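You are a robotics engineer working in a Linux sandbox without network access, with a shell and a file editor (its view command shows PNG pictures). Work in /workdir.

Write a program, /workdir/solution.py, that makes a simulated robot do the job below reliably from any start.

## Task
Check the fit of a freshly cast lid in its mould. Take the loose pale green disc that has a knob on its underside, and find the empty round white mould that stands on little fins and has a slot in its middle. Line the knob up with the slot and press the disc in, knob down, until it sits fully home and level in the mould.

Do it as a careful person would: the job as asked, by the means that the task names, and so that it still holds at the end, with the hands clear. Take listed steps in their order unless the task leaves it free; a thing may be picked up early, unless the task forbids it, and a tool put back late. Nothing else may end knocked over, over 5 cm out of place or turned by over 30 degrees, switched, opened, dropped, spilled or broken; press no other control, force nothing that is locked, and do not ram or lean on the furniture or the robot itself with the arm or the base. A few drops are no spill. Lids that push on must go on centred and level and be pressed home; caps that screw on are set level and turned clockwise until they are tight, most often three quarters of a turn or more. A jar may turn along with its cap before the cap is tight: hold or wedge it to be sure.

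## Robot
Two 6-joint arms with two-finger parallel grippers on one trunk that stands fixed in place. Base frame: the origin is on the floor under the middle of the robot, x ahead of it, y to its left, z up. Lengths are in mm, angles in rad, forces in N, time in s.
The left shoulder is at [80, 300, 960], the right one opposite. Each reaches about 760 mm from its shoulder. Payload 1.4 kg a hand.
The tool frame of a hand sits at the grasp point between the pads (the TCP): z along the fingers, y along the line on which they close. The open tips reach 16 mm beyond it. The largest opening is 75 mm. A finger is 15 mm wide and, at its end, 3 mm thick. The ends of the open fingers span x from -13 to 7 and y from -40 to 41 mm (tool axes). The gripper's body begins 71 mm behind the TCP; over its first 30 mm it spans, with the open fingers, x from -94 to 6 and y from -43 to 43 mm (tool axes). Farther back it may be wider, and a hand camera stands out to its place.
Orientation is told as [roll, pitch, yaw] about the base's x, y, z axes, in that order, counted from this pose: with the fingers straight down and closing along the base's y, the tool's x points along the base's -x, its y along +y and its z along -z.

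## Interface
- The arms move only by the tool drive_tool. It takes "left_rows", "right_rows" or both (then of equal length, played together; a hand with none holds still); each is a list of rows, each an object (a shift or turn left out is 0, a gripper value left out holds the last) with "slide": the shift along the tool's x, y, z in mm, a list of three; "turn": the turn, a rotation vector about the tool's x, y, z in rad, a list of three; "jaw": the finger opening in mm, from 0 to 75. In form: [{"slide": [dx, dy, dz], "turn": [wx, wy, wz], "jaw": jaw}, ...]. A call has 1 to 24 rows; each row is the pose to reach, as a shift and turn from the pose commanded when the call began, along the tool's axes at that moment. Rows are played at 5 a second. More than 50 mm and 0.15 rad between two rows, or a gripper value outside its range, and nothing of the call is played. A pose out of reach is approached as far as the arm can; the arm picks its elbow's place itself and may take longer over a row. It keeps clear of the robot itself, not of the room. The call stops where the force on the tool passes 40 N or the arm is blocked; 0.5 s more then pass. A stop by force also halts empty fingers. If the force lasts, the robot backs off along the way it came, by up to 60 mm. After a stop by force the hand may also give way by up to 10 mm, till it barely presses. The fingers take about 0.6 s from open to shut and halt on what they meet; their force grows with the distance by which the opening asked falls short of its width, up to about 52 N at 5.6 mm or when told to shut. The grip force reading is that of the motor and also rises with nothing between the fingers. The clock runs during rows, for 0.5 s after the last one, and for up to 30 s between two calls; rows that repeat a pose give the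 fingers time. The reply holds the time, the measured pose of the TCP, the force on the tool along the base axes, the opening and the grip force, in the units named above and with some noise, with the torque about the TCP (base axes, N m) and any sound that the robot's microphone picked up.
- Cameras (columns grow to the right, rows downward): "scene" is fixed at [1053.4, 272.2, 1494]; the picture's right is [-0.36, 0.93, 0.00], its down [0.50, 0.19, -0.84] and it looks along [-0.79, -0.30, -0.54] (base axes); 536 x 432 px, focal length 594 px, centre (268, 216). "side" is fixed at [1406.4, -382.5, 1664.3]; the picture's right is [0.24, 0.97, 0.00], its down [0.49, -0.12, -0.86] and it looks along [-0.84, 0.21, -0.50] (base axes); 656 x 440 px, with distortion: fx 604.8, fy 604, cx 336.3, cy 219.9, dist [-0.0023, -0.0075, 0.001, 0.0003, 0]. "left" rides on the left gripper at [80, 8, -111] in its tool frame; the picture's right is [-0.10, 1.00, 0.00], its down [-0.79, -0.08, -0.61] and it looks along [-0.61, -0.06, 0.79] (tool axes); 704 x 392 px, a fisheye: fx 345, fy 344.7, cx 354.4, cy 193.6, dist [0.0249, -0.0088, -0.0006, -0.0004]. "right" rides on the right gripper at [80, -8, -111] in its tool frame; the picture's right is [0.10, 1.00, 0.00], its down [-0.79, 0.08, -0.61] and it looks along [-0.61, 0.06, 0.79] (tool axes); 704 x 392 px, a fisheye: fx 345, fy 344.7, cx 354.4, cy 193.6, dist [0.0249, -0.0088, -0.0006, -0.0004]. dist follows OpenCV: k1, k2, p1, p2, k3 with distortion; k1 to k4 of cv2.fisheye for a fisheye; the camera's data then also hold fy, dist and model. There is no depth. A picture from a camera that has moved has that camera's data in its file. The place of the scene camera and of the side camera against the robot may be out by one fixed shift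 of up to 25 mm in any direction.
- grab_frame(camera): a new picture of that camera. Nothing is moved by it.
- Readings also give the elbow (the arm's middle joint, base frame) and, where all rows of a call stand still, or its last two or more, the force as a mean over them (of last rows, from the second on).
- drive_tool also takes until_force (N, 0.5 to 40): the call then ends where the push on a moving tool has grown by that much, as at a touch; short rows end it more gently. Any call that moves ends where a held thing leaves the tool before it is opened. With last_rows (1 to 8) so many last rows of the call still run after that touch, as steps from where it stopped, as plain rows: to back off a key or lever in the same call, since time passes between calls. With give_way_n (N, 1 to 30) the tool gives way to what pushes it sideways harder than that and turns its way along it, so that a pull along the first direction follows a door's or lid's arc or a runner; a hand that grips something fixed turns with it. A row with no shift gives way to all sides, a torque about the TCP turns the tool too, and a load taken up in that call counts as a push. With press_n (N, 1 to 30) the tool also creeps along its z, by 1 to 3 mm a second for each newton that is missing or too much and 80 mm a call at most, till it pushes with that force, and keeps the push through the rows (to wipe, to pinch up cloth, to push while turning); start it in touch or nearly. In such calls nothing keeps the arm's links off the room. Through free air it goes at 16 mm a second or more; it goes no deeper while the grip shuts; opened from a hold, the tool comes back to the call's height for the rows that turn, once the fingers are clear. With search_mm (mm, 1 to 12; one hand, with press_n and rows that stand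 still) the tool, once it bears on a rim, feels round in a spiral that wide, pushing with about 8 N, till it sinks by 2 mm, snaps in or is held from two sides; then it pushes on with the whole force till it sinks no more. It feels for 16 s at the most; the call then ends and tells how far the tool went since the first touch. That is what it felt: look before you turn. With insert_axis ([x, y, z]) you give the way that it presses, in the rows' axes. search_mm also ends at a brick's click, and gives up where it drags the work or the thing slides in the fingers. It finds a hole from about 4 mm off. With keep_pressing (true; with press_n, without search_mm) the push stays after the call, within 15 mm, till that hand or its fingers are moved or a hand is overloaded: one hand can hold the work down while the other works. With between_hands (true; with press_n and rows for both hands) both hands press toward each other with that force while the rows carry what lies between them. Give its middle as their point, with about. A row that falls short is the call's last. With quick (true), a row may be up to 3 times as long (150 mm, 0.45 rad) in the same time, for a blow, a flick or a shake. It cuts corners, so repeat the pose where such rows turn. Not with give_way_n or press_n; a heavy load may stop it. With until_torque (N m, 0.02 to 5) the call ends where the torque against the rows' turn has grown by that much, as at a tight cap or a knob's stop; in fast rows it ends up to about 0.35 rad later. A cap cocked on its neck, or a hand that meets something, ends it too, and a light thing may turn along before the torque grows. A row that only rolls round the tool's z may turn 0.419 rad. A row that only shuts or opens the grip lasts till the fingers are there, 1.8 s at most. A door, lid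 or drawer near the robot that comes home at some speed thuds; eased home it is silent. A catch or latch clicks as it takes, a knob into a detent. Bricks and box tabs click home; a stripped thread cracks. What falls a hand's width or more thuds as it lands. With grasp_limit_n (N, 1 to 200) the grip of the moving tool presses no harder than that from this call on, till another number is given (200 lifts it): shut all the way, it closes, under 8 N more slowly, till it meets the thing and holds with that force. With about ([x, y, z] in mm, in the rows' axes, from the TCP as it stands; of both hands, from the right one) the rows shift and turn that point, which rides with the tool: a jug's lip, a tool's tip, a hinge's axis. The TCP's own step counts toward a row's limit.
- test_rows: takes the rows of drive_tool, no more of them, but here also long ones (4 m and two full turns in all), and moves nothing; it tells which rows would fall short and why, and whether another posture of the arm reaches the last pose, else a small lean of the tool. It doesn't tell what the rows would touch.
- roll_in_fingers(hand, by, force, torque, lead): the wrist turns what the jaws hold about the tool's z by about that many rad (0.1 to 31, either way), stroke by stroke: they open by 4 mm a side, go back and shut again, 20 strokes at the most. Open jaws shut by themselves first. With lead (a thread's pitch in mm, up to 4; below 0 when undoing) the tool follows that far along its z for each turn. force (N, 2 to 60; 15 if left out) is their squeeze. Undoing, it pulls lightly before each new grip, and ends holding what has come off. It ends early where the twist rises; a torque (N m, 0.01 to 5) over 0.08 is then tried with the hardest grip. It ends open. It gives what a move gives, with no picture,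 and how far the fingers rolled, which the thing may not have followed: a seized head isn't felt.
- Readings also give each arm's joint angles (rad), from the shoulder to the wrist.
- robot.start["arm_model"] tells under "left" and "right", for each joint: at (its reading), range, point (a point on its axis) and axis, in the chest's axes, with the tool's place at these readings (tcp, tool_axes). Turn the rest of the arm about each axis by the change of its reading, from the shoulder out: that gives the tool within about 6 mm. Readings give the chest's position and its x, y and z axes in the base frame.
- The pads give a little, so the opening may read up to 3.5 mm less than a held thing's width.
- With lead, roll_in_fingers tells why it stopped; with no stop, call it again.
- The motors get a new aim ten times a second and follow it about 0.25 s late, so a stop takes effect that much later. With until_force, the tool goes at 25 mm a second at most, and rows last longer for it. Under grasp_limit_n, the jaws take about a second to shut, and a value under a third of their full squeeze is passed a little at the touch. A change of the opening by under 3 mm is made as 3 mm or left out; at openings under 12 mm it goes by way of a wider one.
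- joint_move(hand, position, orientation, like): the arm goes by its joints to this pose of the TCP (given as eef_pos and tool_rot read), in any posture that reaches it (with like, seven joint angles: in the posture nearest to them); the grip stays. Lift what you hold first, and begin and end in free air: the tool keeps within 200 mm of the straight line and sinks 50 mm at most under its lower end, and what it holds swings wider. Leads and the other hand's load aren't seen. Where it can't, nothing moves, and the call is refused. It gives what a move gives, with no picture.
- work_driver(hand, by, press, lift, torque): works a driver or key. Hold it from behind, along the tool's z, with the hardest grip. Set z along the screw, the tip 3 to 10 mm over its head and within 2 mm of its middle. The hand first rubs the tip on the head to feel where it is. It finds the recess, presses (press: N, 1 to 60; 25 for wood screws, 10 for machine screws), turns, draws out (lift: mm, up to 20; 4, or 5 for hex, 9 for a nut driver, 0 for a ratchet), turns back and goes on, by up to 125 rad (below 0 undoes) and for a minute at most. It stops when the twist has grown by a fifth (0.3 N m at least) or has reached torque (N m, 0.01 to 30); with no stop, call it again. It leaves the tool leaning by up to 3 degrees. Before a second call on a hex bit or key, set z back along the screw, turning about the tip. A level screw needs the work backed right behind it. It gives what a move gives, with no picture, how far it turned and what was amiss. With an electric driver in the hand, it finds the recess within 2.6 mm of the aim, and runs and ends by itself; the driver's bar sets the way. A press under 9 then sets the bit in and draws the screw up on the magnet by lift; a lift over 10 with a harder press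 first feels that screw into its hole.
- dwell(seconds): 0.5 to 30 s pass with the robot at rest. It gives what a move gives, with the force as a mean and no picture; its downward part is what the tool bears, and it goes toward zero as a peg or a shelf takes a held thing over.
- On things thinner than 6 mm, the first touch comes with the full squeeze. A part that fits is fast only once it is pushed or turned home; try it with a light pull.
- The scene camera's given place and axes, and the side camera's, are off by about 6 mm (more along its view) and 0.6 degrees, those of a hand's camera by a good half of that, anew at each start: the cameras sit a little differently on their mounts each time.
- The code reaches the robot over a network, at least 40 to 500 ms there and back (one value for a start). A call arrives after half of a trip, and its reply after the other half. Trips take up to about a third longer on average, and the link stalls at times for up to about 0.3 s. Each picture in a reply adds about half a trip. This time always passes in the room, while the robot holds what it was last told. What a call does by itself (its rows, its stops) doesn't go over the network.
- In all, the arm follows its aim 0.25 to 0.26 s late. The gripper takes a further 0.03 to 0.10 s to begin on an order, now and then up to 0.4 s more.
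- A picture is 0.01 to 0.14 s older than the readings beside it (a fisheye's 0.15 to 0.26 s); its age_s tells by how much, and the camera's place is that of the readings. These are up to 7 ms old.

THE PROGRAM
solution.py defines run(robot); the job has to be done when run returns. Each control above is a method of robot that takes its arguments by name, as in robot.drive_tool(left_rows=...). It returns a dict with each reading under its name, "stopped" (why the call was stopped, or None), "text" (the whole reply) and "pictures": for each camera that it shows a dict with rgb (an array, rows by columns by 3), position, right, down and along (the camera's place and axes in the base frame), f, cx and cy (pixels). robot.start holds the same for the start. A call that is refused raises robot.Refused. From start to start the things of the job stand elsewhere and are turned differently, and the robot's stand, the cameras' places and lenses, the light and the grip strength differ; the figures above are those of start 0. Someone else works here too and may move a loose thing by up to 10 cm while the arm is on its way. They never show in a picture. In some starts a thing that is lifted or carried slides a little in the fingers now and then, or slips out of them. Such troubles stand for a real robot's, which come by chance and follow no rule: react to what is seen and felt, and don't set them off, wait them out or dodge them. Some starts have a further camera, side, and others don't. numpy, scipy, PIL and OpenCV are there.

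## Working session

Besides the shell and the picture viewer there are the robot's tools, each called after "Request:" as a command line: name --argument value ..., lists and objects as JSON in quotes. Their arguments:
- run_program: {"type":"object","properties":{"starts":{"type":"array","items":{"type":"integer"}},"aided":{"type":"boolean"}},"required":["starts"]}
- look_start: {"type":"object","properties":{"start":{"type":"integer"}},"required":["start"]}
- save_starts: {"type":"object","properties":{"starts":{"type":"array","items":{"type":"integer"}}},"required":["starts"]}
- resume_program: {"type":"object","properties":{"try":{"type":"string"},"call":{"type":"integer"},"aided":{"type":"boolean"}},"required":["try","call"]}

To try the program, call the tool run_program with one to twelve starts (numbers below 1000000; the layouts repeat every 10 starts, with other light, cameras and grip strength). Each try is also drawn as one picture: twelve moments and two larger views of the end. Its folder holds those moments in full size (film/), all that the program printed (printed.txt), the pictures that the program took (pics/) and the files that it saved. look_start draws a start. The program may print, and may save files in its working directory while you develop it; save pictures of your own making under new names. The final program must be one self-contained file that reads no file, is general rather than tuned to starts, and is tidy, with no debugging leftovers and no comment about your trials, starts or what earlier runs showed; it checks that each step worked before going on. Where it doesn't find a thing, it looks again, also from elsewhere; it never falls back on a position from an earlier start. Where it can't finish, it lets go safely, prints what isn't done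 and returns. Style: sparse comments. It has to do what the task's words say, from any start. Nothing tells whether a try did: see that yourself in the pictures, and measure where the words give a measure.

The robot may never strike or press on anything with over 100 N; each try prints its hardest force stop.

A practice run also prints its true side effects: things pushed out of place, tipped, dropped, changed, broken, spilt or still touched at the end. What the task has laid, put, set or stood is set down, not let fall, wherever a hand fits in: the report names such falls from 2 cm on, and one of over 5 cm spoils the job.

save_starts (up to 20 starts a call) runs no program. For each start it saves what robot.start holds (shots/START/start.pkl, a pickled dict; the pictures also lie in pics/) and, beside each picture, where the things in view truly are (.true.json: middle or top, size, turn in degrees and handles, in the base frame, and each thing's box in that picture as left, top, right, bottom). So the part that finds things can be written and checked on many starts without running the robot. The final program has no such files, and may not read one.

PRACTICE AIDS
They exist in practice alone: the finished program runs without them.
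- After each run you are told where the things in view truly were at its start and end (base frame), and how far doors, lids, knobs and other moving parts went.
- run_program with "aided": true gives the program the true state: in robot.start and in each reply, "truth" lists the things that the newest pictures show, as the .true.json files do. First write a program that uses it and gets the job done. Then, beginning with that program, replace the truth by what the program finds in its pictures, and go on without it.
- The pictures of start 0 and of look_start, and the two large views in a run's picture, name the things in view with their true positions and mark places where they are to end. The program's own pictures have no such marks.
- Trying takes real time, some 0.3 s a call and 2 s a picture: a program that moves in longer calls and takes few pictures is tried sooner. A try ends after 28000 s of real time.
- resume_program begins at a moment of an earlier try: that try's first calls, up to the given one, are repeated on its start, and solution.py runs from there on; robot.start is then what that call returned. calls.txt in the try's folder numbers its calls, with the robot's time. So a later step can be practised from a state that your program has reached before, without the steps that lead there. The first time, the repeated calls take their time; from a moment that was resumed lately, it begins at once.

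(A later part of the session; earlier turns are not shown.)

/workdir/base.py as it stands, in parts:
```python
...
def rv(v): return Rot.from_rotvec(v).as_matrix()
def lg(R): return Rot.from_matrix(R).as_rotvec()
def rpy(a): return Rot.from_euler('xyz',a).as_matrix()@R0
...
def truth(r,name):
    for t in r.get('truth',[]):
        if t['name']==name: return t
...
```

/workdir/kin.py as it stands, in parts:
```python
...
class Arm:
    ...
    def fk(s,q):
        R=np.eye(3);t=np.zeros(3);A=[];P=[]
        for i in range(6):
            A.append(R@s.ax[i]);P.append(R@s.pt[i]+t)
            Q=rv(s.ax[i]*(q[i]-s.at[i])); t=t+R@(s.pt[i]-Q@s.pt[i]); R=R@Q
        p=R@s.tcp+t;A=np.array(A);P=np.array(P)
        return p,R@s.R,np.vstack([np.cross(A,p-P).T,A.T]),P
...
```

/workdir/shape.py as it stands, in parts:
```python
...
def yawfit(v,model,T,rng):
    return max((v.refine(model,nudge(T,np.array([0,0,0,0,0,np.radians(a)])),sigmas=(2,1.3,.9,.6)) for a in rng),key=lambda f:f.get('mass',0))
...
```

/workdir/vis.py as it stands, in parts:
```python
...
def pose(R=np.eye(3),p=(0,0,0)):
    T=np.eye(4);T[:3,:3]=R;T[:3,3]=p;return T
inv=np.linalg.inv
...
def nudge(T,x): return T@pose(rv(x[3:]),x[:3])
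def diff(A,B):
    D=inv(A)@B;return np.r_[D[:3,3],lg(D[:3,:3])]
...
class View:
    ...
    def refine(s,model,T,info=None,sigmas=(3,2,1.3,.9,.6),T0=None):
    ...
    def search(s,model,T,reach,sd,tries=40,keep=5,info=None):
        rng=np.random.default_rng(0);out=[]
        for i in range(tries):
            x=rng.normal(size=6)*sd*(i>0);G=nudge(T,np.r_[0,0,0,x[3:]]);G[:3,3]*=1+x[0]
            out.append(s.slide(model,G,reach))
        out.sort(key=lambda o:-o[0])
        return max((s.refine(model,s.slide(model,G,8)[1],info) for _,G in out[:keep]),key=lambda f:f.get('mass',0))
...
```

```bash
cd /workdir; cat > t4.py <<'E'
from shape import *
import pickle,time
from base import truth,rpy
out={}
for s in (4,8,16):
    L=pickle.load(open(f'runs/004_start{s}/log.pkl','rb'));D=[];E=None
    for k,e in enumerate(L):
        if e['tag'] in('far','step') and e['r'].get('pictures'):
            v=View(e['r']['pictures']['left']);M=truth(e['r'],'mould knob small')
            W=pose(rv(Z*np.radians(M['yaw']+90)),np.array(M['top'])+[0,0,5]);T=inv(v.T)@W
            if e['tag']=='far':
                f=v.search(mould,T,110,np.array([.06,0,0,.07,.07,.05]),tries=40)
                f=yawfit(v,mould,f['T'],(-8,-4,0,4,8))
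            else: f=v.refine(mould,inv(E@v.T)@W)
            C=W@inv(f['T']);E=C@inv(v.T)
            r=L[k-1]['r']
            D.append(dict(k=k,tag=e['tag'],C=C,N=v.T,f={a:f[a] for a in('T','H','score')},W=W,r={a:b for a,b in r.items() if a not in('truth','pictures')},p=e['p'],R=e['R']))
    out[s]=D
    if s!=16:
      print('start',s);p0=None
      for k,e in enumerate(L):
        if e['tag'] in('step','dwell') and 'time' in e['r']:
            r=e['r'];p=np.array(r['left_eef_pos'])
            if p0 is None: p0=e['p'];t0=None
            d=[x for x in D if x['k']==k+1];txt=''
            if d:
                d=d[0];X=inv(pose(rpy(r['left_tool_rot']),p))@d['N'];tr=(d['C']@inv(X))[:3,3];cr=d['N'][:3,3]
                if t0 is None: t0=tr-p
                txt='true',tr-t0-p0,'%.2f'%d['f']['score']
            if d or e['tag']=='dwell': print(e['p']-p0,p-p0,(np.array(r['left_joint angles'])[[0,1,3,4,5,6]]*1000).astype(int),*txt)
pickle.dump(out,open('e3fits.pkl','wb'))
E
python3 t4.py
```

```text
start 4
[0. 0. 0.] [-139.73    0.98    2.7 ] [ 417  -89 2053  293 1670   86] true [-139.73    0.98    2.7 ] 0.72
[0. 0. 3.] [-139.43    0.98    4.6 ] [ 417  -89 2041  304 1669   86] true [-139.5     1.34    4.44] 0.70
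[0. 0. 6.] [-139.73    1.28    6.6 ] [ 417  -89 2033  316 1669   86] true [-140.48    1.58    7.26] 0.57
[0. 0. 9.] [-139.73    1.48    9.8 ] [ 417  -89 2019  332 1669   86] true [-139.59    1.34    9.43] 0.75
[ 0.  0. 12.] [-140.33    1.08   11.1 ] [ 419  -89 2012  344 1669   86] true [-139.36    1.57   10.55] 0.74
[ 0.   0.  10.5] [-140.13    1.38   11.3 ] [ 417  -89 2012  344 1669   86] true [-139.38    1.25   10.64] 0.75
[0.  0.  7.5] [-139.53    1.28   11.6 ] [ 417  -89 2012  340 1669   86] true [-138.86    1.08   11.19] 0.76
[0.  0.  4.5] [-139.03    0.58   10.7 ] [ 419  -89 2017  330 1669   86] true [-138.75    1.     10.73] 0.72
[0.  0.  1.5] [-139.23    0.88    7.9 ] [ 417  -89 2029  318 1669   86] true [-139.01    0.99    7.8 ] 0.74
[ 0.   0.  -1.5] [-139.83    1.28    4.8 ] [ 417  -89 2041  305 1669   86] true [-139.7     1.6     4.65] 0.72
[ 0.   0.8 -1.5] [-139.63    1.78    4.7 ] [ 415  -89 2041  305 1667   84] true [-139.88    1.69    4.72] 0.71
[ 0.   2.4 -1.5] [-139.83    3.18    3.4 ] [ 410  -89 2045  305 1663   82] true [-139.73    2.94    3.36] 0.67
[ 0.   4.  -1.5] [-139.13    4.98    3.  ] [ 405  -89 2045  305 1660   79] true [-139.11    4.83    3.08] 0.66
[ 0.   5.6 -1.5] [-139.33    6.98    1.4 ] [ 400  -89 2051  305 1655   75] true [-138.96    6.77    1.21] 0.75
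[ 0.   7.2 -1.5] [-138.63    7.98    1.1 ] [ 396  -89 2053  300 1653   73] true [-138.15    7.68    0.32] 0.75
[ 0.   6.4 -1.5] [-138.73    7.88    1.  ] [ 396  -89 2053  300 1653   73] true [-138.43    7.81    0.29] 0.71
[ 0.   4.8 -1.5] [-138.93    7.48    0.9 ] [ 398  -89 2053  300 1653   73] true [-138.24    7.8     0.17] 0.73
[ 0.   3.2 -1.5] [-139.23    6.18    0.8 ] [ 401  -89 2053  300 1655   73] true [-138.42    7.85    0.46] 0.68
[ 0.   1.6 -1.5] [-140.23    3.98    0.9 ] [ 407  -89 2053  300 1655   75] true [-139.45    5.65    0.94] 0.68
[ 0.   0.  -1.5] [-140.33    3.58    1.1 ] [ 408  -89 2053  300 1655   75] true [-139.65    5.26    1.07] 0.76
[ 0.8  0.  -1.5] [-140.13    2.98    0.2 ] [ 408  -87 2053  300 1655   75] true [-139.42    4.78   -0.22] 0.59
[ 2.4  0.  -1.5] [-138.83    2.68   -1.4 ] [ 408  -77 2047  300 1655   75] true [-138.52    3.47   -1.41] 0.68
[ 4.   0.  -1.5] [-137.73    1.88   -0.1 ] [ 410  -75 2041  300 1656   75] true [-137.32    2.86   -0.46] 0.70
[ 5.6  0.  -1.5] [-136.53    1.68   -1.1 ] [ 408  -70 2039  300 1656   75] true [-136.34    3.13   -1.13] 0.65
[ 7.2  0.  -1.5] [-135.03    1.88   -1.7 ] [ 407  -63 2035  298 1655   75] true [-134.09    2.17   -2.22] 0.74
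[ 6.4  0.  -1.5] [-134.93    1.78   -1.6 ] [ 407  -63 2035  298 1655   75] true [-135.06    2.41   -1.41] 0.61
[ 4.8  0.  -1.5] [-135.33    1.08   -1.2 ] [ 408  -63 2033  298 1656   75] true [-134.73    2.03   -1.66] 0.69
[ 3.2  0.  -1.5] [-135.43    0.98   -0.9 ] [ 408  -65 2033  298 1656   75] true [-134.74    2.     -1.46] 0.70
[ 1.6  0.  -1.5] [-136.43    0.38    0.  ] [ 412  -68 2037  298 1656   77] true [-135.52    2.06   -0.51] 0.71
[ 0.   0.  -1.5] [-137.73    0.18    1.2 ] [ 414  -75 2040  300 1658   77] true [-137.11    1.89    0.8 ] 0.66
[ 0.   0.  -1.5] [-137.83    0.18    1.1 ] [ 414  -75 2040  300 1658   77]
[ 0.   0.  -1.5] [-138.03    0.18    1.  ] [ 414  -77 2041  300 1658   77]
[ 0.   0.  -1.5] [-138.23    0.18    0.8 ] [ 414  -77 2041  300 1658   77]
[ 0.   0.  -1.5] [-138.43    0.08    0.3 ] [ 415  -77 2044  300 1658   77]
start 8
[0. 0. 0.] [-96.62   0.32  -7.2 ] [ 794 -264 2248  255 1758  106] true [-96.62   0.32  -7.2 ] 0.63
[0. 0. 3.] [-96.52   0.42  -5.1 ] [ 794 -264 2236  274 1758  106] true [-96.71   0.31  -4.91] 0.66
[0. 0. 6.] [-96.82   0.62  -3.3 ] [ 794 -264 2227  283 1758  106] true [-96.82   1.08  -3.36] 0.67
[0. 0. 9.] [-96.82   0.92  -1.7 ] [ 794 -262 2218  297 1758  106] true [-97.01   1.19  -1.92] 0.68
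[ 0.  0. 12.] [-96.32   0.92   1.4 ] [ 792 -262 2204  311 1758  106] true [-96.82   1.28   1.28] 0.69
[ 0.   0.  10.5] [-96.32   1.02   1.4 ] [ 792 -262 2204  311 1758  106] true [-96.66   1.29   1.35] 0.69
[0.  0.  7.5] [-95.92   0.62   1.8 ] [ 792 -264 2206  305 1758  106] true [-95.95   0.5    2.02] 0.72
[0.  0.  4.5] [-96.02   0.92  -0.3 ] [ 792 -264 2215  297 1758  106] true [-95.87   1.1   -0.24] 0.69
[0.  0.  1.5] [-95.72   0.72  -1.6 ] [ 791 -264 2224  283 1758  106] true [-95.77   0.61  -1.35] 0.70
[ 0.   0.  -1.5] [-95.12   0.12  -3.3 ] [ 792 -262 2232  271 1758  106] true [-94.95  -0.08  -3.21] 0.68
[ 0.   0.8 -1.5] [-95.32   0.22  -3.6 ] [ 791 -264 2232  271 1758  106] true [-95.35  -0.1   -3.67] 0.68
[ 0.   2.4 -1.5] [-94.82   2.22  -4.7 ] [ 785 -264 2236  271 1754  103] true [-94.45   1.78  -4.74] 0.69
[ 0.   4.  -1.5] [-94.82   3.02  -5.9 ] [ 784 -264 2239  271 1752  101] true [-94.82   2.86  -5.99] 0.69
[ 0.   5.6 -1.5] [-94.72   4.92  -7.6 ] [ 778 -265 2244  271 1749   98] true [-94.77   4.8   -7.82] 0.66
[ 0.   7.2 -1.5] [-94.22   6.32  -7.4 ] [ 773 -267 2246  271 1745   94] true [-94.44   5.89  -7.62] 0.68
[ 0.   6.4 -1.5] [-94.52   5.82  -7.6 ] [ 775 -267 2246  269 1745   96] true [-94.39   5.7   -7.87] 0.68
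[ 0.   4.8 -1.5] [-94.82   5.12  -7.8 ] [ 777 -267 2246  269 1745   96] true [-94.47   5.51  -7.76] 0.69
[ 0.   3.2 -1.5] [-94.92   4.82  -8.2 ] [ 778 -265 2246  267 1745   96] true [-94.34   5.85  -7.91] 0.68
[ 0.   1.6 -1.5] [-95.42   3.92  -7.9 ] [ 780 -265 2246  267 1747   96] true [-94.52   5.12  -7.93] 0.69
[ 0.   0.  -1.5] [-95.92   2.52  -8.5 ] [ 785 -262 2244  267 1751   98] true [-94.74   4.25  -8.35] 0.68
[ 0.8  0.  -1.5] [-95.82   2.62  -8.7 ] [ 785 -260 2244  267 1751   98] true [-94.87   4.03  -8.41] 0.68
[ 2.4  0.  -1.5] [-94.82   2.82  -9.4 ] [ 782 -257 2243  265 1749   98] true [-94.38   3.72  -9.02] 0.68
[ 4.   0.  -1.5] [-93.72   2.82  -8.7 ] [ 780 -255 2239  265 1749   96] true [-93.8    3.34  -8.45] 0.67
[ 5.6  0.  -1.5] [-92.72   2.62  -9.8 ] [ 778 -248 2238  264 1747   96] true [-93.15   2.56  -9.25] 0.67
[ 7.2  0.  -1.5] [-90.92   1.52  -8.7 ] [ 777 -243 2231  262 1747   94] true [-91.1    0.94  -8.58] 0.67
[ 6.4  0.  -1.5] [-90.82   1.72  -8.6 ] [ 775 -243 2231  264 1745   94] true [-91.02   1.19  -8.43] 0.67
[ 4.8  0.  -1.5] [-91.02   1.42  -8.4 ] [ 777 -243 2231  264 1747   96] true [-91.06   1.36  -8.27] 0.66
[ 3.2  0.  -1.5] [-91.92   0.52  -8.  ] [ 782 -243 2229  264 1749   96] true [-91.29   1.49  -8.26] 0.67
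[ 1.6  0.  -1.5] [-92.32   0.22  -7.8 ] [ 784 -243 2229  265 1749   98] true [-91.41   1.38  -8.26] 0.66
[ 0.   0.  -1.5] [-92.82   0.12  -7.8 ] [ 784 -246 2231  265 1749   98] true [-91.73   1.49  -8.26] 0.66
[ 0.   0.  -1.5] [-92.82   0.12  -7.9 ] [ 784 -246 2231  265 1749   98]
[ 0.   0.  -1.5] [-93.22   0.12  -7.7 ] [ 785 -248 2231  265 1751   98]
[ 0.   0.  -1.5] [-93.52   0.22  -7.8 ] [ 785 -248 2232  265 1751   98]
[ 0.   0.  -1.5] [-93.92   0.22  -8.1 ] [ 787 -248 2232  265 1751   98]
```

```bash
cd /workdir; python3 -c "
from base import *
L=pickle.load(open('runs/004_start8/log.pkl','rb'))
for k,e in enumerate(L[:46]):
    r=e['r']
    if 'time' in r and e['tag']!='jaw':
        s=e['side'];err=np.array(r[s+'_eef_pos'])-e['p']
        if k in(0,1,11,12,22,23,25,27,29,41): print(k,s,r['time'],e['p'],err,np.degrees(lg(rpy(r[s+'_tool_rot'])@e['R'].T)),r['stopped'],[l for l in r['text'].split('\n') if not l.startswith(('left','right','chest','time','truth'))])
"
cat > t5.py <<'E'
from shape import *
import pickle
from base import rpy
from kin import Arm
from scipy.optimize import least_squares
O=pickle.load(open('e3fits.pkl','rb'))
for s,D in O.items():
    arm=Arm(pickle.load(open(f'shots/{s}/start.pkl','rb')),'left')
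    D=[d for d in D if d['tag']=='far']+[d for d in D if d['tag']=='step'][::5]
    for d in D:
        d['q']=np.array(d['r']['left_joint angles'])[[0,1,3,4,5,6]];d['P']=pose(rpy(d['r']['left_tool_rot']),d['r']['left_eef_pos'])
        print(d['q'],'%.2f'%d['f']['score'],d['C'][:3,3]-d['N'][:3,3],np.degrees(lg(d['C'][:3,:3]@d['N'][:3,:3].T)),(inv(d['P'])@d['N'])[:3,3]) if s==8 else 0
    def FK(q):
        p,R,_,_=arm.fk(q);return pose(R,p)
    def res(x,full=False):
        out=[]
        for d in D:
            G=FK(d['q']+x[:6])@inv(FK(d['q']))@d['N'];G=nudge(G,x[6:12]);W=nudge(d['W'],np.r_[x[12:15],0,0,x[15]])
            e=diff(d['f']['T'],inv(G)@W);out.append(e)
        out=np.array(out)
        if full: return out
        return np.r_[(out*[1,1,1,200,200,100]).ravel(),x[:6]/.05,x[6:9]/2,x[9:12]/.006,x[12:15]/.4,x[15]/.005]
    r=least_squares(res,np.zeros(16),loss='soft_l1')
    print(s,'dq',np.degrees(r.x[:6]),'cam',r.x[6:9],np.degrees(r.x[9:12]),r.x[12:15])
    print((res(r.x,1)*[1,1,1,57.3,57.3,57.3]))
E
python3 t5.py
```

```text
0 right 1.2 [ 480. -330. 1030.] [-184.6  -99.2    2.7] [-0.52 -0.4  -0.  ] None []
1 right 2.8 [ 480. -330. 1030.] [-184.5  -99.1    2.8] [-0.52 -0.4  -0.  ] None []
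11 left 11.4 [ 480.  300. 1030.] [-71.9  -1.4  -2.5] [ 0.48 -9.11 -0.36] None []
12 left 13.0 [ 480.  300. 1030.] [-70.9  -1.2  -3. ] [ 0.48 -9.   -0.36] None []
22 right 21.7 [ 330. -330. 1030.] [-181.3 -103.3    1.4] [-1.35 -0.1  -0.34] None []
23 left 24.0 [ 318.14  132.61 1055.  ] [-97.04   2.99 -11.9 ] [ 0.38 -2.64 -0.05] None []
25 left 26.1 [ 324.16   57.2  1035.  ] [-97.36   3.7  -11.6 ] [ 0.2  -2.62 -0.21] None []
27 left 29.0 [ 389.45  157.88 1035.  ] [-97.45   0.42  -8.  ] [ 0.22 -2.97 -0.21] None []
29 left 30.7 [ 420.56  127.49 1005.  ] [-94.96   1.51  -2.4 ] [ 0.41 -3.4  -0.22] None []
41 left 42.9 [427.22  61.88 995.  ] [-97.12   0.82  -6.9 ] [ 0.11 -3.08 -0.34] None []
4 dq [-0.04  0.23 -0.67  1.77 -0.   -1.42] cam [ 2.33 -1.57  2.57] [-0.01  0.41  0.11] [-0.18  0.02 -0.  ]
[[-12.12   2.61   3.62  -1.41  -4.87  -0.84]
 [  0.05  -0.09   1.32  -0.12  -0.06   0.37]
 [  1.69  -0.59   0.82  -0.13  -0.21   0.3 ]
 [ -0.09  -0.36   0.8    0.37   0.04   0.25]
 [  0.46   0.    -0.55   0.05   0.1    0.22]
 [  1.04   0.75   0.15  -0.09   0.05   0.16]
 [ -0.48  -0.58  -0.59  -0.03   0.02  -0.27]
 [  1.55   1.06   0.04   0.07  -0.2    0.14]
 [  0.22   0.9   -0.89  -0.06   0.15  -0.24]
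 [ -0.71  -0.87   0.15   0.09   0.11  -0.25]
 [ -0.26  -0.75   0.05   0.07   0.01  -0.21]
 [  0.68  -0.43  -0.57   0.09  -0.02  -0.03]
 [ -0.56  -0.7   -0.19   0.12   0.09  -0.16]
 [  0.15  -0.48  -0.59   0.05  -0.03  -0.08]
 [  0.46   1.12  -0.41   0.01   0.02  -0.17]
 [ -0.52   0.36  -0.3    0.12   0.21  -0.05]]
[ 0.84 -0.3   1.83  1.25  1.7   0.24] 0.72 [15.78 12.65  6.6 ] [ 7.9   3.65 -0.88] [  80.52    7.21 -110.66]
[ 1.12 -0.11  1.78  1.18  2.06  0.99] 0.74 [18.37 20.69 -0.77] [ 8.88  2.07 -0.9 ] [  80.82    7.56 -110.63]
[ 0.47 -0.29  1.92  1.03  1.29 -0.58] 0.31 [12.3   7.44  2.72] [ 5.67  5.28 -1.06] [  80.39    7.35 -110.41]
[ 0.37 -0.25  2.08  0.72  1.   -0.76] 0.65 [10.22  5.62 -1.38] [ 5.4   5.59 -0.58] [  80.3     7.43 -110.28]
[ 0.9  -0.43  2.27  0.52  1.82 -0.11] 0.63 [16.51 16.64  0.12] [ 8.31  3.66 -0.28] [  80.19    7.59 -110.72]
[ 1.16 -0.01  1.87  0.97  2.36  1.15] 0.73 [19.15 23.76 -3.95] [ 9.53  1.97 -0.74] [  80.56    7.42 -111.13]
[ 0.78 -0.46  2.29  0.51  1.74  0.41] 0.74 [14.58 17.7  -6.05] [ 7.62  4.29 -0.76] [  80.62    7.22 -110.62]
[ 0.81 -0.27  2.05  0.81  1.71  0.18] 0.70 [15.27 15.02  4.26] [ 7.75  4.21 -0.56] [  80.64    7.32 -111.08]
[ 0.84 -0.48  2.4   0.26  1.81  0.13] 0.73 [15.61 18.17 -6.95] [8.06 4.11 0.09] [  80.75    7.   -110.53]
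[ 0.79 -0.27  2.26  0.25  1.76  0.11] 0.65 [14.39 15.6  -4.52] [ 7.9   4.26 -0.4 ] [  80.71    7.5  -110.46]
[ 0.79 -0.26  2.25  0.26  1.76  0.11] 0.63 [14.38 15.93 -5.07] [ 7.84  4.15 -0.45] [  80.63    7.45 -110.63]
[ 0.79 -0.26  2.2   0.31  1.76  0.11] 0.69 [14.23 15.85 -4.78] [ 7.86  4.35 -0.43] [  80.32    7.14 -110.77]
[ 0.79 -0.26  2.23  0.27  1.76  0.11] 0.68 [14.31 15.46 -4.91] [ 7.89  4.24 -0.39] [  80.47    7.71 -110.73]
[ 0.78 -0.27  2.25  0.27  1.75  0.1 ] 0.68 [14.6  15.44 -4.98] [ 7.81  4.4  -0.37] [  80.55    7.29 -110.67]
[ 0.79 -0.26  2.24  0.27  1.75  0.1 ] 0.68 [15.04 16.52 -4.48] [ 7.78  4.35 -0.13] [  80.9     7.35 -110.52]
[ 0.78 -0.24  2.23  0.26  1.75  0.09] 0.67 [14.38 15.07 -4.43] [ 7.88  4.38 -0.44] [  80.61    7.44 -110.95]
8 dq [-1.18  4.37 -2.92  6.74  1.89 -1.42] cam [ 1.64 -0.5  10.19] [0.1  0.25 0.08] [ 0.55 -0.02 -0.02]
[[-0.02 -1.23  4.03  0.02  0.21  0.48]
 [-1.26 -1.25  4.2   0.25 -0.03  0.43]
 [-0.97  1.06  4.77 -0.07  0.52 -0.02]
 [-2.23  0.17  2.84 -0.58  0.26 -0.02]
 [-0.27 -3.62 -3.31  0.04 -0.26  0.02]
 [-3.39  0.01  2.34 -0.09 -0.2   0.28]
 [ 0.29  2.62 -2.82  0.18  0.1  -0.47]
 [ 0.16 -1.63  3.49  0.17 -0.08  0.36]
 [-0.49 -2.11 -6.11 -0.02 -0.13 -0.05]
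 [ 0.31  0.79 -0.31 -0.05 -0.06 -0.38]
 [ 0.37  0.7  -0.34 -0.03  0.06 -0.43]
 [ 0.89  0.43 -0.89  0.   -0.12 -0.37]
 [ 0.37  0.85 -0.45 -0.07 -0.01 -0.37]
 [ 0.08  0.56 -0.97 -0.05 -0.06 -0.33]
 [-0.29 -1.55 -0.32  0.01 -0.06 -0.07]
 [ 0.22  1.01 -0.07 -0.12 -0.07 -0.39]]
16 dq [ 0.74 -1.15  0.47 -0.53  0.81 -3.02] cam [ 1.57  2.32 -4.83] [0.01 0.23 0.08] [ 0.09  0.05 -0.04]
[[ 0.53  1.21 -0.18  0.18 -0.35 -0.12]
 [ 0.18 -0.99  0.06  0.15  0.03 -0.17]
 [-0.47  0.28 -0.06  0.02 -0.32  0.15]
 [-0.3  -0.62 -0.37 -0.05  0.01 -0.02]
 [ 0.2  -0.15  0.22  0.06  0.06 -0.17]
 [-0.51 -0.42 -0.27 -0.03  0.04  0.19]
 [-0.25 -0.91  0.86 -0.04  0.12 -0.16]
 [-0.09  1.21 -0.89  0.02 -0.14 -0.17]
 [-1.19  0.31  1.41 -0.07  0.19  0.07]
 [ 0.29 -0.02 -0.04 -0.04  0.02 -0.05]
 [ 0.46  0.06  0.13 -0.02  0.01 -0.05]
 [ 0.15 -0.05 -0.46 -0.07  0.    0.  ]
 [ 0.8  -0.42  0.57 -0.02 -0.01  0.01]
 [ 0.57 -0.95 -0.05 -0.05  0.03 -0.04]
 [-1.29  0.51  0.24 -0.05  0.15  0.21]
 [-0.32  0.87 -0.35 -0.02  0.03  0.  ]]
```

```bash
cd /workdir && ls && cat base.py && cat kin.py && cat vis.py
```

```text
base.py
crops.py
e1.py
e2.py
e3.py
e3fits.pkl
feas.py
kin.py
mfits.pkl
pics
runs
shape.py
sheet.py
shots
solution.py
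start0
t1.py
t2.py
t3.py
t4.py
t5.py
v
vis.py
import numpy as np,pickle,cv2
from scipy.spatial.transform import Rotation as Rot
np.set_printoptions(precision=2,suppress=True,linewidth=200)
R0=np.diag([-1.,1,-1])
def rv(v): return Rot.from_rotvec(v).as_matrix()
def lg(R): return Rot.from_matrix(R).as_rotvec()
def rpy(a): return Rot.from_euler('xyz',a).as_matrix()@R0
def tool(psi,tau): return rv([0,0,np.radians(psi)])@rv([0,-np.radians(tau),0])@R0
LOG=[]
def truth(r,name):
    for t in r.get('truth',[]):
        if t['name']==name: return t
class Hand:
    def __init__(s,robot,side):
        s.robot=robot;s.side=side;s.r=robot.start
        s.p=np.array(s.r[side+'_eef_pos']);s.R=rpy(s.r[side+'_tool_rot'])
    def go(s,p,R=None,jaw=None,step=35,turn=.12,hold=1,tag='',**kw):
        p=np.array(p,float);R=s.R if R is None else R
        d=s.R.T@(p-s.p);w=lg(s.R.T@R)
        n=max(1,int(np.ceil(max(np.linalg.norm(d)/step,np.linalg.norm(w)/turn))))
        if n+hold>24:
            s.go(s.p+(p-s.p)/2,s.R@rv(w/2),jaw,step,turn,0,tag,**kw); return s.go(p,R,jaw,step,turn,hold,tag,**kw)
        rows=[dict(slide=(d*min(1,(i+1)/n)).tolist(),turn=(w*min(1,(i+1)/n)).tolist()) for i in range(n+hold)]
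        if jaw is not None:
            for x in rows: x['jaw']=jaw
        r=s.robot.drive_tool(**{s.side+'_rows':rows},**kw)
        s.p,s.R,s.r=p,R,r
        m=np.array(r[s.side+'_eef_pos']);Rm=rpy(r[s.side+'_tool_rot'])
        0 and print(len(LOG),tag,s.side,'t',r['time'],'cmd',p,'err',m-p,np.degrees(lg(Rm@R.T)),'F',r[s.side+'_wrist_force'],'w',r[s.side+'_gripper_width'],r[s.side+'_finger_force'],r['stopped'],list(r.get('pictures',{})))
        LOG.append(dict(tag=tag,side=s.side,p=p,R=R,r=r))
        return r
    def snap(s,cam=None,tag=''):
        r=s.robot.grab_frame(camera=cam or s.side)
        LOG.append(dict(tag=tag,side=s.side,p=s.p,R=s.R,r=r)); return r
def save(): pickle.dump(LOG,open('log.pkl','wb'))
import numpy as np,pickle
from scipy.spatial.transform import Rotation as Rot
R0=np.diag([-1.,1,-1])
def rv(v): return Rot.from_rotvec(v).as_matrix()
def rpy(a): return Rot.from_euler('xyz',a).as_matrix()@R0
def tool(psi,tau): return rv([0,0,psi])@rv([0,-tau,0])@R0
class Arm:
    def __init__(s,start,side):
        m=start['arm_model'][side]; k=[0,1,3,4,5,6]
        s.at=np.array(m['at'])[k]; s.ax=np.array(m['axis'])[k]; s.ax/=np.linalg.norm(s.ax,axis=1)[:,None]
        c=np.array(start['chest position'])
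        s.pt=np.array(m['point'])[k]+c; s.rng=np.array(m['range'])[k]; s.tcp=np.array(m['tcp'])+c
        s.R=Rot.from_matrix(np.array(m['tool_axes']).T).as_matrix()
    def fk(s,q):
        R=np.eye(3);t=np.zeros(3);A=[];P=[]
        for i in range(6):
            A.append(R@s.ax[i]);P.append(R@s.pt[i]+t)
            Q=rv(s.ax[i]*(q[i]-s.at[i])); t=t+R@(s.pt[i]-Q@s.pt[i]); R=R@Q
        p=R@s.tcp+t;A=np.array(A);P=np.array(P)
        return p,R@s.R,np.vstack([np.cross(A,p-P).T,A.T]),P
    def ik(s,p,R,q=None,n=60):
        q=s.at.copy() if q is None else q.copy()
        W=np.array([1,1,1,200,200,200.])
        for _ in range(n):
            p0,Rq,J,_=s.fk(q)
            e=np.r_[p-p0,Rot.from_matrix(R@Rq.T).as_rotvec()]*W
            if np.linalg.norm(e)<.05: break
            J=J*W[:,None]
            d=np.linalg.solve(J.T@J+np.eye(6)*(10+np.linalg.norm(e)*5),J.T@e)
            q=np.clip(q+d*min(1,.4/abs(d).max()),s.rng[:,0],s.rng[:,1])
        return q,np.linalg.norm(e)
def slack(side,p,R):
    """(reach margin in mm, joint margin in rad)"""
    w=np.asarray(p,float)-R@[44,0,166.3]-[60,300 if side=='left' else -300,960]
    az=np.arctan2(w[1],w[0])
    M=rv([0,0,-az])@R@R0
    b,a,ph=Rot.from_matrix(M).as_euler('zxy')
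    r=np.hypot(w[0],w[1])-20+74*np.sin(ph); z=w[2]+74*np.cos(ph)
    d=np.hypot(r,z)
    if d>516: return 516-d,-1,None
    e=np.arccos((264**2+252.2**2-d*d)/(2*264*252.2))
    q2=np.pi/2-np.arctan2(z,r)-np.arccos((264**2+d*d-252.2**2)/(2*264*d))
    q3=np.pi/2+(np.pi/2+np.arctan2(60,245)-e)
    q4=ph-q2-(q3-np.pi/2)+np.pi/2
    return 516-d,min(1.536-abs(a),2.059-abs(b),1.536-abs(q4),q3-.035),(az,q2,q3,q4,a,b)
import numpy as np,cv2
from scipy.spatial.transform import Rotation as Rot
def rv(v): return Rot.from_rotvec(v).as_matrix()
def lg(R): return Rot.from_matrix(R).as_rotvec()
def pose(R=np.eye(3),p=(0,0,0)):
    T=np.eye(4);T[:3,:3]=R;T[:3,3]=p;return T
inv=np.linalg.inv
def apply(T,P): return P@T[:3,:3].T+T[:3,3]
def nudge(T,x): return T@pose(rv(x[3:]),x[:3])
def diff(A,B):
    D=inv(A)@B;return np.r_[D[:3,3],lg(D[:3,:3])]
def unit(v): return v/np.maximum(np.linalg.norm(v,axis=-1,keepdims=True),1e-9)
S=dict(Ri=35.74,Ro=48.,dep=4.69,rho=.9,h=9.54,sl=15.68,sw=3.09,fr=47.14,fw=2.4,H=35.16,R=34.5,t=4.5,ka=14.,kb=21.5,kw=2.5,kp=2.)
def ring(n):
    a=(np.arange(n)+.5)*2*np.pi/n
    return np.c_[np.cos(a),np.sin(a),0*a],np.c_[-np.sin(a),np.cos(a),0*a]*2*np.pi/n
def seg(a,b,n):
    a,b=np.array(a,float),np.array(b,float)
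    return a+np.outer((np.arange(n)+.5)/n,b-a),np.tile((b-a)/n,(n,1))
def cross_r(P,eye,z):
    s=(z-P[:,2])/(eye[2]-P[:,2]+1e-9)
    return np.where((s>0)&(s<1),np.hypot(*(P+s[:,None]*(eye-P))[:,:2].T),np.nan)
Z=np.array([0,0,1.])
def pack(parts):
    P=np.vstack([p[0] for p in parts]);T=np.vstack([p[1] for p in parts])
    return (P,T)+tuple(np.concatenate([np.broadcast_to(p[k],len(p[0])) for p in parts]).astype(float) for k in (2,3))+(np.concatenate([np.full(len(p[0]),i) for i,p in enumerate(parts)]),)
def mould(eye):
    """points, tangents, weight, polarity"""
    o,t=ring(120);parts=[]
    far=(o*S['Ri']-eye)[:,None,:]@o[:,:,None];far=far[:,0,0]/np.linalg.norm(eye)
    parts.append((o*S['Ri'],t*S['Ri'],np.where(far>.15,1,0),1))
    P=o*S['Ri']-Z*S['dep'];parts.append((P,t*S['Ri'],(far>.15)&(cross_r(P,eye,0)<S['Ri']-.3),-1))
    a,b=S['sl'],S['sw'];c=[(a,b),(-a,b),(-a,-b),(a,-b),(a,b)]
    for i in range(4):
        P,T=seg((*c[i],-S['dep']),(*c[i+1],-S['dep']),4 if i%2 else 16)
        parts.append((P,T,1.5*(cross_r(P,eye,0)<S['Ri']-1),1))
    r=S['Ro']-S['rho']
    for z,sg in ((-S['rho'],1),(S['rho']-S['h'],-1)):
        C=o*r+Z*z;v=eye-C;A=(v*o).sum(1);B=v[:,2]*sg
        be=np.arctan2(B,A)-sg*np.sign(eye[2]-z)*np.arccos(np.clip(S['rho']/np.hypot(A,B),0,1))
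        P=C+S['rho']*(o*np.cos(be)[:,None]+np.outer(np.sin(be)*sg,Z))
        parts.append((P,t*r,.7*((be>0)&(be<np.pi/2)),0))
    for k in range(4):
        Q=rv(Z*k*np.pi/2);e=eye@Q
        for sg in (1,-1):
            for j,(a,b,n) in enumerate([((S['fr'],sg*S['fw'],-S['H']+1),(S['fr'],sg*S['fw'],-S['h']-1),12),((25,sg*S['fw'],-S['H']),(S['fr'],sg*S['fw'],-S['H']),10)]):
                P,T=seg(a,b,n)
                vis=(e[1]*sg>S['fw']+2)|((j==0)&(e[0]>S['fr']))
                s=P[:,0]/(P[:,0]-e[0]+1e-9)
                hid=(e[0]<0)&(abs(P[:,1]+s*(e[1]-P[:,1]))<S['fr']+2)
                hid|=cross_r(P,e,-S['h']+1.5)<S['Ro']+1
                parts.append((P@Q.T,T@Q.T,.7*(vis&~hid),0))
    return pack(parts)
def disc(eye):
    o,t=ring(120);parts=[]
    near=((eye-o*S['R'])*o).sum(1)/np.linalg.norm(eye)
    parts.append((o*S['R'],t*S['R'],(near>0)|(eye[2]>0),0))
    P=o*S['R']-Z*S['t'];parts.append((P,t*S['R'],(near>0)|(eye[2]<-S['t']),0))
    az=np.arctan2(eye[1],eye[0]);da=np.arccos(min(1,S['R']/np.hypot(*eye[:2])))
    for a in (az+da,az-da):
        p=S['R']*np.array([np.cos(a),np.sin(a),0]);parts.append((*seg(p-Z*.6,p-Z*(S['t']-.6),4),1.5,0))
    a=(np.arange(41))*np.pi/40;e=2/S['kp']
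    K=np.c_[S['ka']*np.sign(np.cos(a))*abs(np.cos(a))**e,0*a,-S['t']-S['kb']*abs(np.sin(a))**e]
    T=np.diff(K,axis=0);K=(K[1:]+K[:-1])/2;N=np.c_[-T[:,2],0*T[:,0],T[:,0]]
    for sg in (1,-1):
        P=K+[0,sg*S['kw'],0];face=eye[1]*sg>S['kw'];band=((eye-P)*N).sum(1)>0
        parts.append((P,T,(face|band)*np.where(face&band,.6,1)*~(cross_r(P,eye,-S['t'])<S['R']+1),0))
    return pack(parts)
class View:
    def __init__(s,pic):
        s.rgb=np.asarray(pic['rgb']);s.h,s.w=s.rgb.shape[:2]
        U,_,V=np.linalg.svd(np.c_[pic['right'],pic['down'],pic['along']]);s.T=pose(U@V,pic['position'])
        s.f=np.array([pic['f'],pic.get('fy',pic['f'])]);s.c=np.array([pic['cx'],pic['cy']])
        s.fish=pic.get('model')=='fisheye';s.k=np.array(pic.get('dist',np.zeros(5)),float)
        im=s.rgb.astype(np.float32)@np.array([[.3,.5,.2],[-.5,1,-.5],[.4,0,-.4]],np.float32).T
        im=cv2.GaussianBlur(im,(0,0),.7)
        s.gx=cv2.Scharr(im,-1,1,0)/32;s.gy=cv2.Scharr(im,-1,0,1)/32
        s.g0=1.0+3*float(np.median(abs(s.gx[...,0])))
        s.free=np.zeros((s.h,s.w),np.uint8);s.free[3:-3,3:-3]=1
    def project(s,X):
        r=np.maximum(np.hypot(X[...,0],X[...,1]),1e-9)
        if s.fish:
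            t=np.arctan2(r,X[...,2]);m=t*np.polyval(np.r_[s.k[::-1],1],t*t)/r
        else:
            z=np.maximum(X[...,2],1);m=np.polyval([s.k[1],s.k[0],1],np.minimum(r/z,2)**2)/z
        return X[...,:2]*m[...,None]*s.f+s.c
    def ray(s,uv):
        x=(np.asarray(uv,float)-s.c)/s.f;d=np.maximum(np.linalg.norm(x,axis=-1),1e-9);t=d
        for _ in range(5): t=d/np.polyval(np.r_[s.k[::-1],1] if s.fish else [s.k[1],s.k[0],1],t*t)
        t=t if s.fish else np.arctan(t)
        return np.concatenate([x*(np.sin(t)/d)[...,None],np.cos(t)[...,None]],-1)
    def outline(s,model,T):
        P,Tg,w,pol,g=model(inv(T)[:3,3]);k=w>0;idx=np.flatnonzero(k);P,Tg,w,pol,g=P[k],Tg[k],w[k],pol[k],g[k]
        uv=s.project(apply(T,P));d=(s.project(apply(T,P+Tg*.01))-uv)*100
        L=np.linalg.norm(d,axis=1);n=unit(d)[:,::-1]*[-1,1]
        return P,uv,n,w*np.minimum(1,L/2),pol,g,idx
    def inside(s,uv):
        i=np.round(uv).astype(int)
        return s.free[np.clip(i[...,1],0,s.h-1),np.clip(i[...,0],0,s.w-1)]>0
    def strength(s,uv,n,pol,d):
        m=(uv[:,None]+n[:,None]*d[None,:,None]).astype(np.float32)
        gx,gy=(cv2.remap(g,m[...,0],m[...,1],cv2.INTER_CUBIC) for g in (s.gx,s.gy))
        a=gx*n[:,0,None,None]+gy*n[:,1,None,None];b=gy*n[:,0,None,None]-gx*n[:,1,None,None]
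        g=np.where(pol[:,None]!=0,np.maximum(0,a[...,0]*pol[:,None]),np.linalg.norm(a,axis=2))
        return g,np.linalg.norm(b,axis=2),s.inside(m)
    def peaks(s,uv,n,pol,reach):
        d=np.arange(-reach,reach+.01,.5)
        g,b,ok=s.strength(uv,n,pol,d)
        l,c,r=g[:,:-2],g[:,1:-1],g[:,2:]
        at=d[1:-1]+.25*(l-r)/np.minimum(l-2*c+r,-1e-6)
        q=np.maximum(c-1.5*b[:,1:-1],0);q=q**2/(q**2+s.g0**2)
        pk=(c>l)&(c>=r)&ok[:,1:-1]
        return np.where(pk,at,0),q*pk
    def refine(s,model,T,info=None,sigmas=(3,2,1.3,.9,.6),T0=None):
        info=np.diag([1e-3]*3+[30]*3) if info is None else info
        T0=T if T0 is None else T0
        for sg in sigmas:
            P,uv,n,w,pol,g,idx=s.outline(model,T);k=s.inside(uv)
            if k.sum()<15: return dict(T=T,score=0,H=info,seen=0)
            seen=w[k].sum()/w.sum();P,uv,n,w,pol,g,idx=P[k],uv[k],n[k],w[k],pol[k],g[k],idx[k]
            J=np.stack([((s.project(apply(nudge(T,e*h),P))-uv)*n).sum(1)/h for e,h in zip(np.eye(6),[.01]*3+[1e-4]*3)],1)
            at,q=s.peaks(uv,n,pol,np.ceil(2.5*sg)+1);x=np.zeros(6);x0=diff(T,T0)
            for _ in range(6):
                p=q*np.exp(-.5*((at-(J@x)[:,None])/sg)**2);tot=p.sum(1)
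                m=(p*at).sum(1)/(tot+1e-9);W=w*tot/(tot+.25)
                H=J.T@(J*W[:,None])/max(sg,1)**2
                x=np.linalg.solve(H+info,J.T@(W*m)/max(sg,1)**2+info@x0)
            T=nudge(T,x)
        hit=p.max(1)
        return dict(T=T,score=float(w@hit/w.sum()),mass=float(w@hit),H=H,seen=seen,uv=uv+n*m[:,None],n=n,W=W,g=g,res=m-J@x,idx=idx,hit=hit,w=w)
    def maps(s):
        if not hasattr(s,'_m'):
            s._m=[]
            for k in range(12):
                c,n=np.cos(k*np.pi/12),np.sin(k*np.pi/12)
                a=s.gx*c+s.gy*n;b=np.linalg.norm(s.gy*c-s.gx*n,axis=2);row=[]
                for g in (np.linalg.norm(a,axis=2),a[...,0],-a[...,0]):
                    q=np.maximum(g-2*b,0)**2;q=(q/(q+s.g0**2)*s.free).astype(np.float32)
                    q=cv2.GaussianBlur(cv2.dilate(q,np.ones((3,3))),(0,0),1.)
                    q-=.6*cv2.blur(q,(21,21))
                    row.append(cv2.copyMakeBorder(q[::2,::2],200,200,200,200,cv2.BORDER_CONSTANT))
                s._m.append(row)
        return s._m
    def slide(s,model,T,reach):
        P,uv,n,w,pol,g,idx=s.outline(model,T);M=s.maps();r=int(reach//2)
        k=np.round(np.arctan2(n[:,1],n[:,0])*12/np.pi).astype(int)%24;pol=(pol*np.where(k>=12,-1,1)).astype(int)
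        acc=np.zeros((2*r+1,2*r+1),np.float32);ij=np.round(uv/2).astype(int)+200
        for (x,y),kk,p,ww in zip(ij,k%12,pol,w):
            m=M[kk][p]
            if r<=x<m.shape[1]-r and r<=y<m.shape[0]-r: acc+=np.float32(ww)*m[y-r:y+r+1,x-r:x+r+1]
        y,x=np.unravel_index(acc.argmax(),acc.shape)
        c=s.project(T[:3,3]);a,b=s.ray(c),s.ray(c+[2*(x-r),2*(y-r)])
        return acc.max()/w.sum(),pose(rv(np.cross(a,b)))@T
    def search(s,model,T,reach,sd,tries=40,keep=5,info=None):
        rng=np.random.default_rng(0);out=[]
        for i in range(tries):
            x=rng.normal(size=6)*sd*(i>0);G=nudge(T,np.r_[0,0,0,x[3:]]);G[:3,3]*=1+x[0]
            out.append(s.slide(model,G,reach))
        out.sort(key=lambda o:-o[0])
        return max((s.refine(model,s.slide(model,G,8)[1],info) for _,G in out[:keep]),key=lambda f:f.get('mass',0))
def show(v,model,T,z=3,size=(660,400),txt='',others=()):
    c=v.project(apply(T,np.array([0,0,-8.])));sg=-1 if v.fish else 1
    M=np.array([[sg*z,0,size[0]/2-sg*z*c[0]],[0,sg*z,size[1]/2-sg*z*c[1]]])
    im=cv2.warpAffine(v.rgb,M,size,flags=cv2.INTER_CUBIC)
    for mm,TT in [(model,T),*others]:
        P,uv,n,w,pol,g,idx=v.outline(mm,TT)
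        for p,ok in zip(uv@M[:,:2].T+M[:,2],v.inside(uv)): cv2.circle(im,(int(p[0]*16),int(p[1]*16)),14,(255,0,0) if ok else (0,0,255),-1,cv2.LINE_AA,4)
    cv2.putText(im,txt,(4,18),0,.55,(255,0,255),2);return im
```

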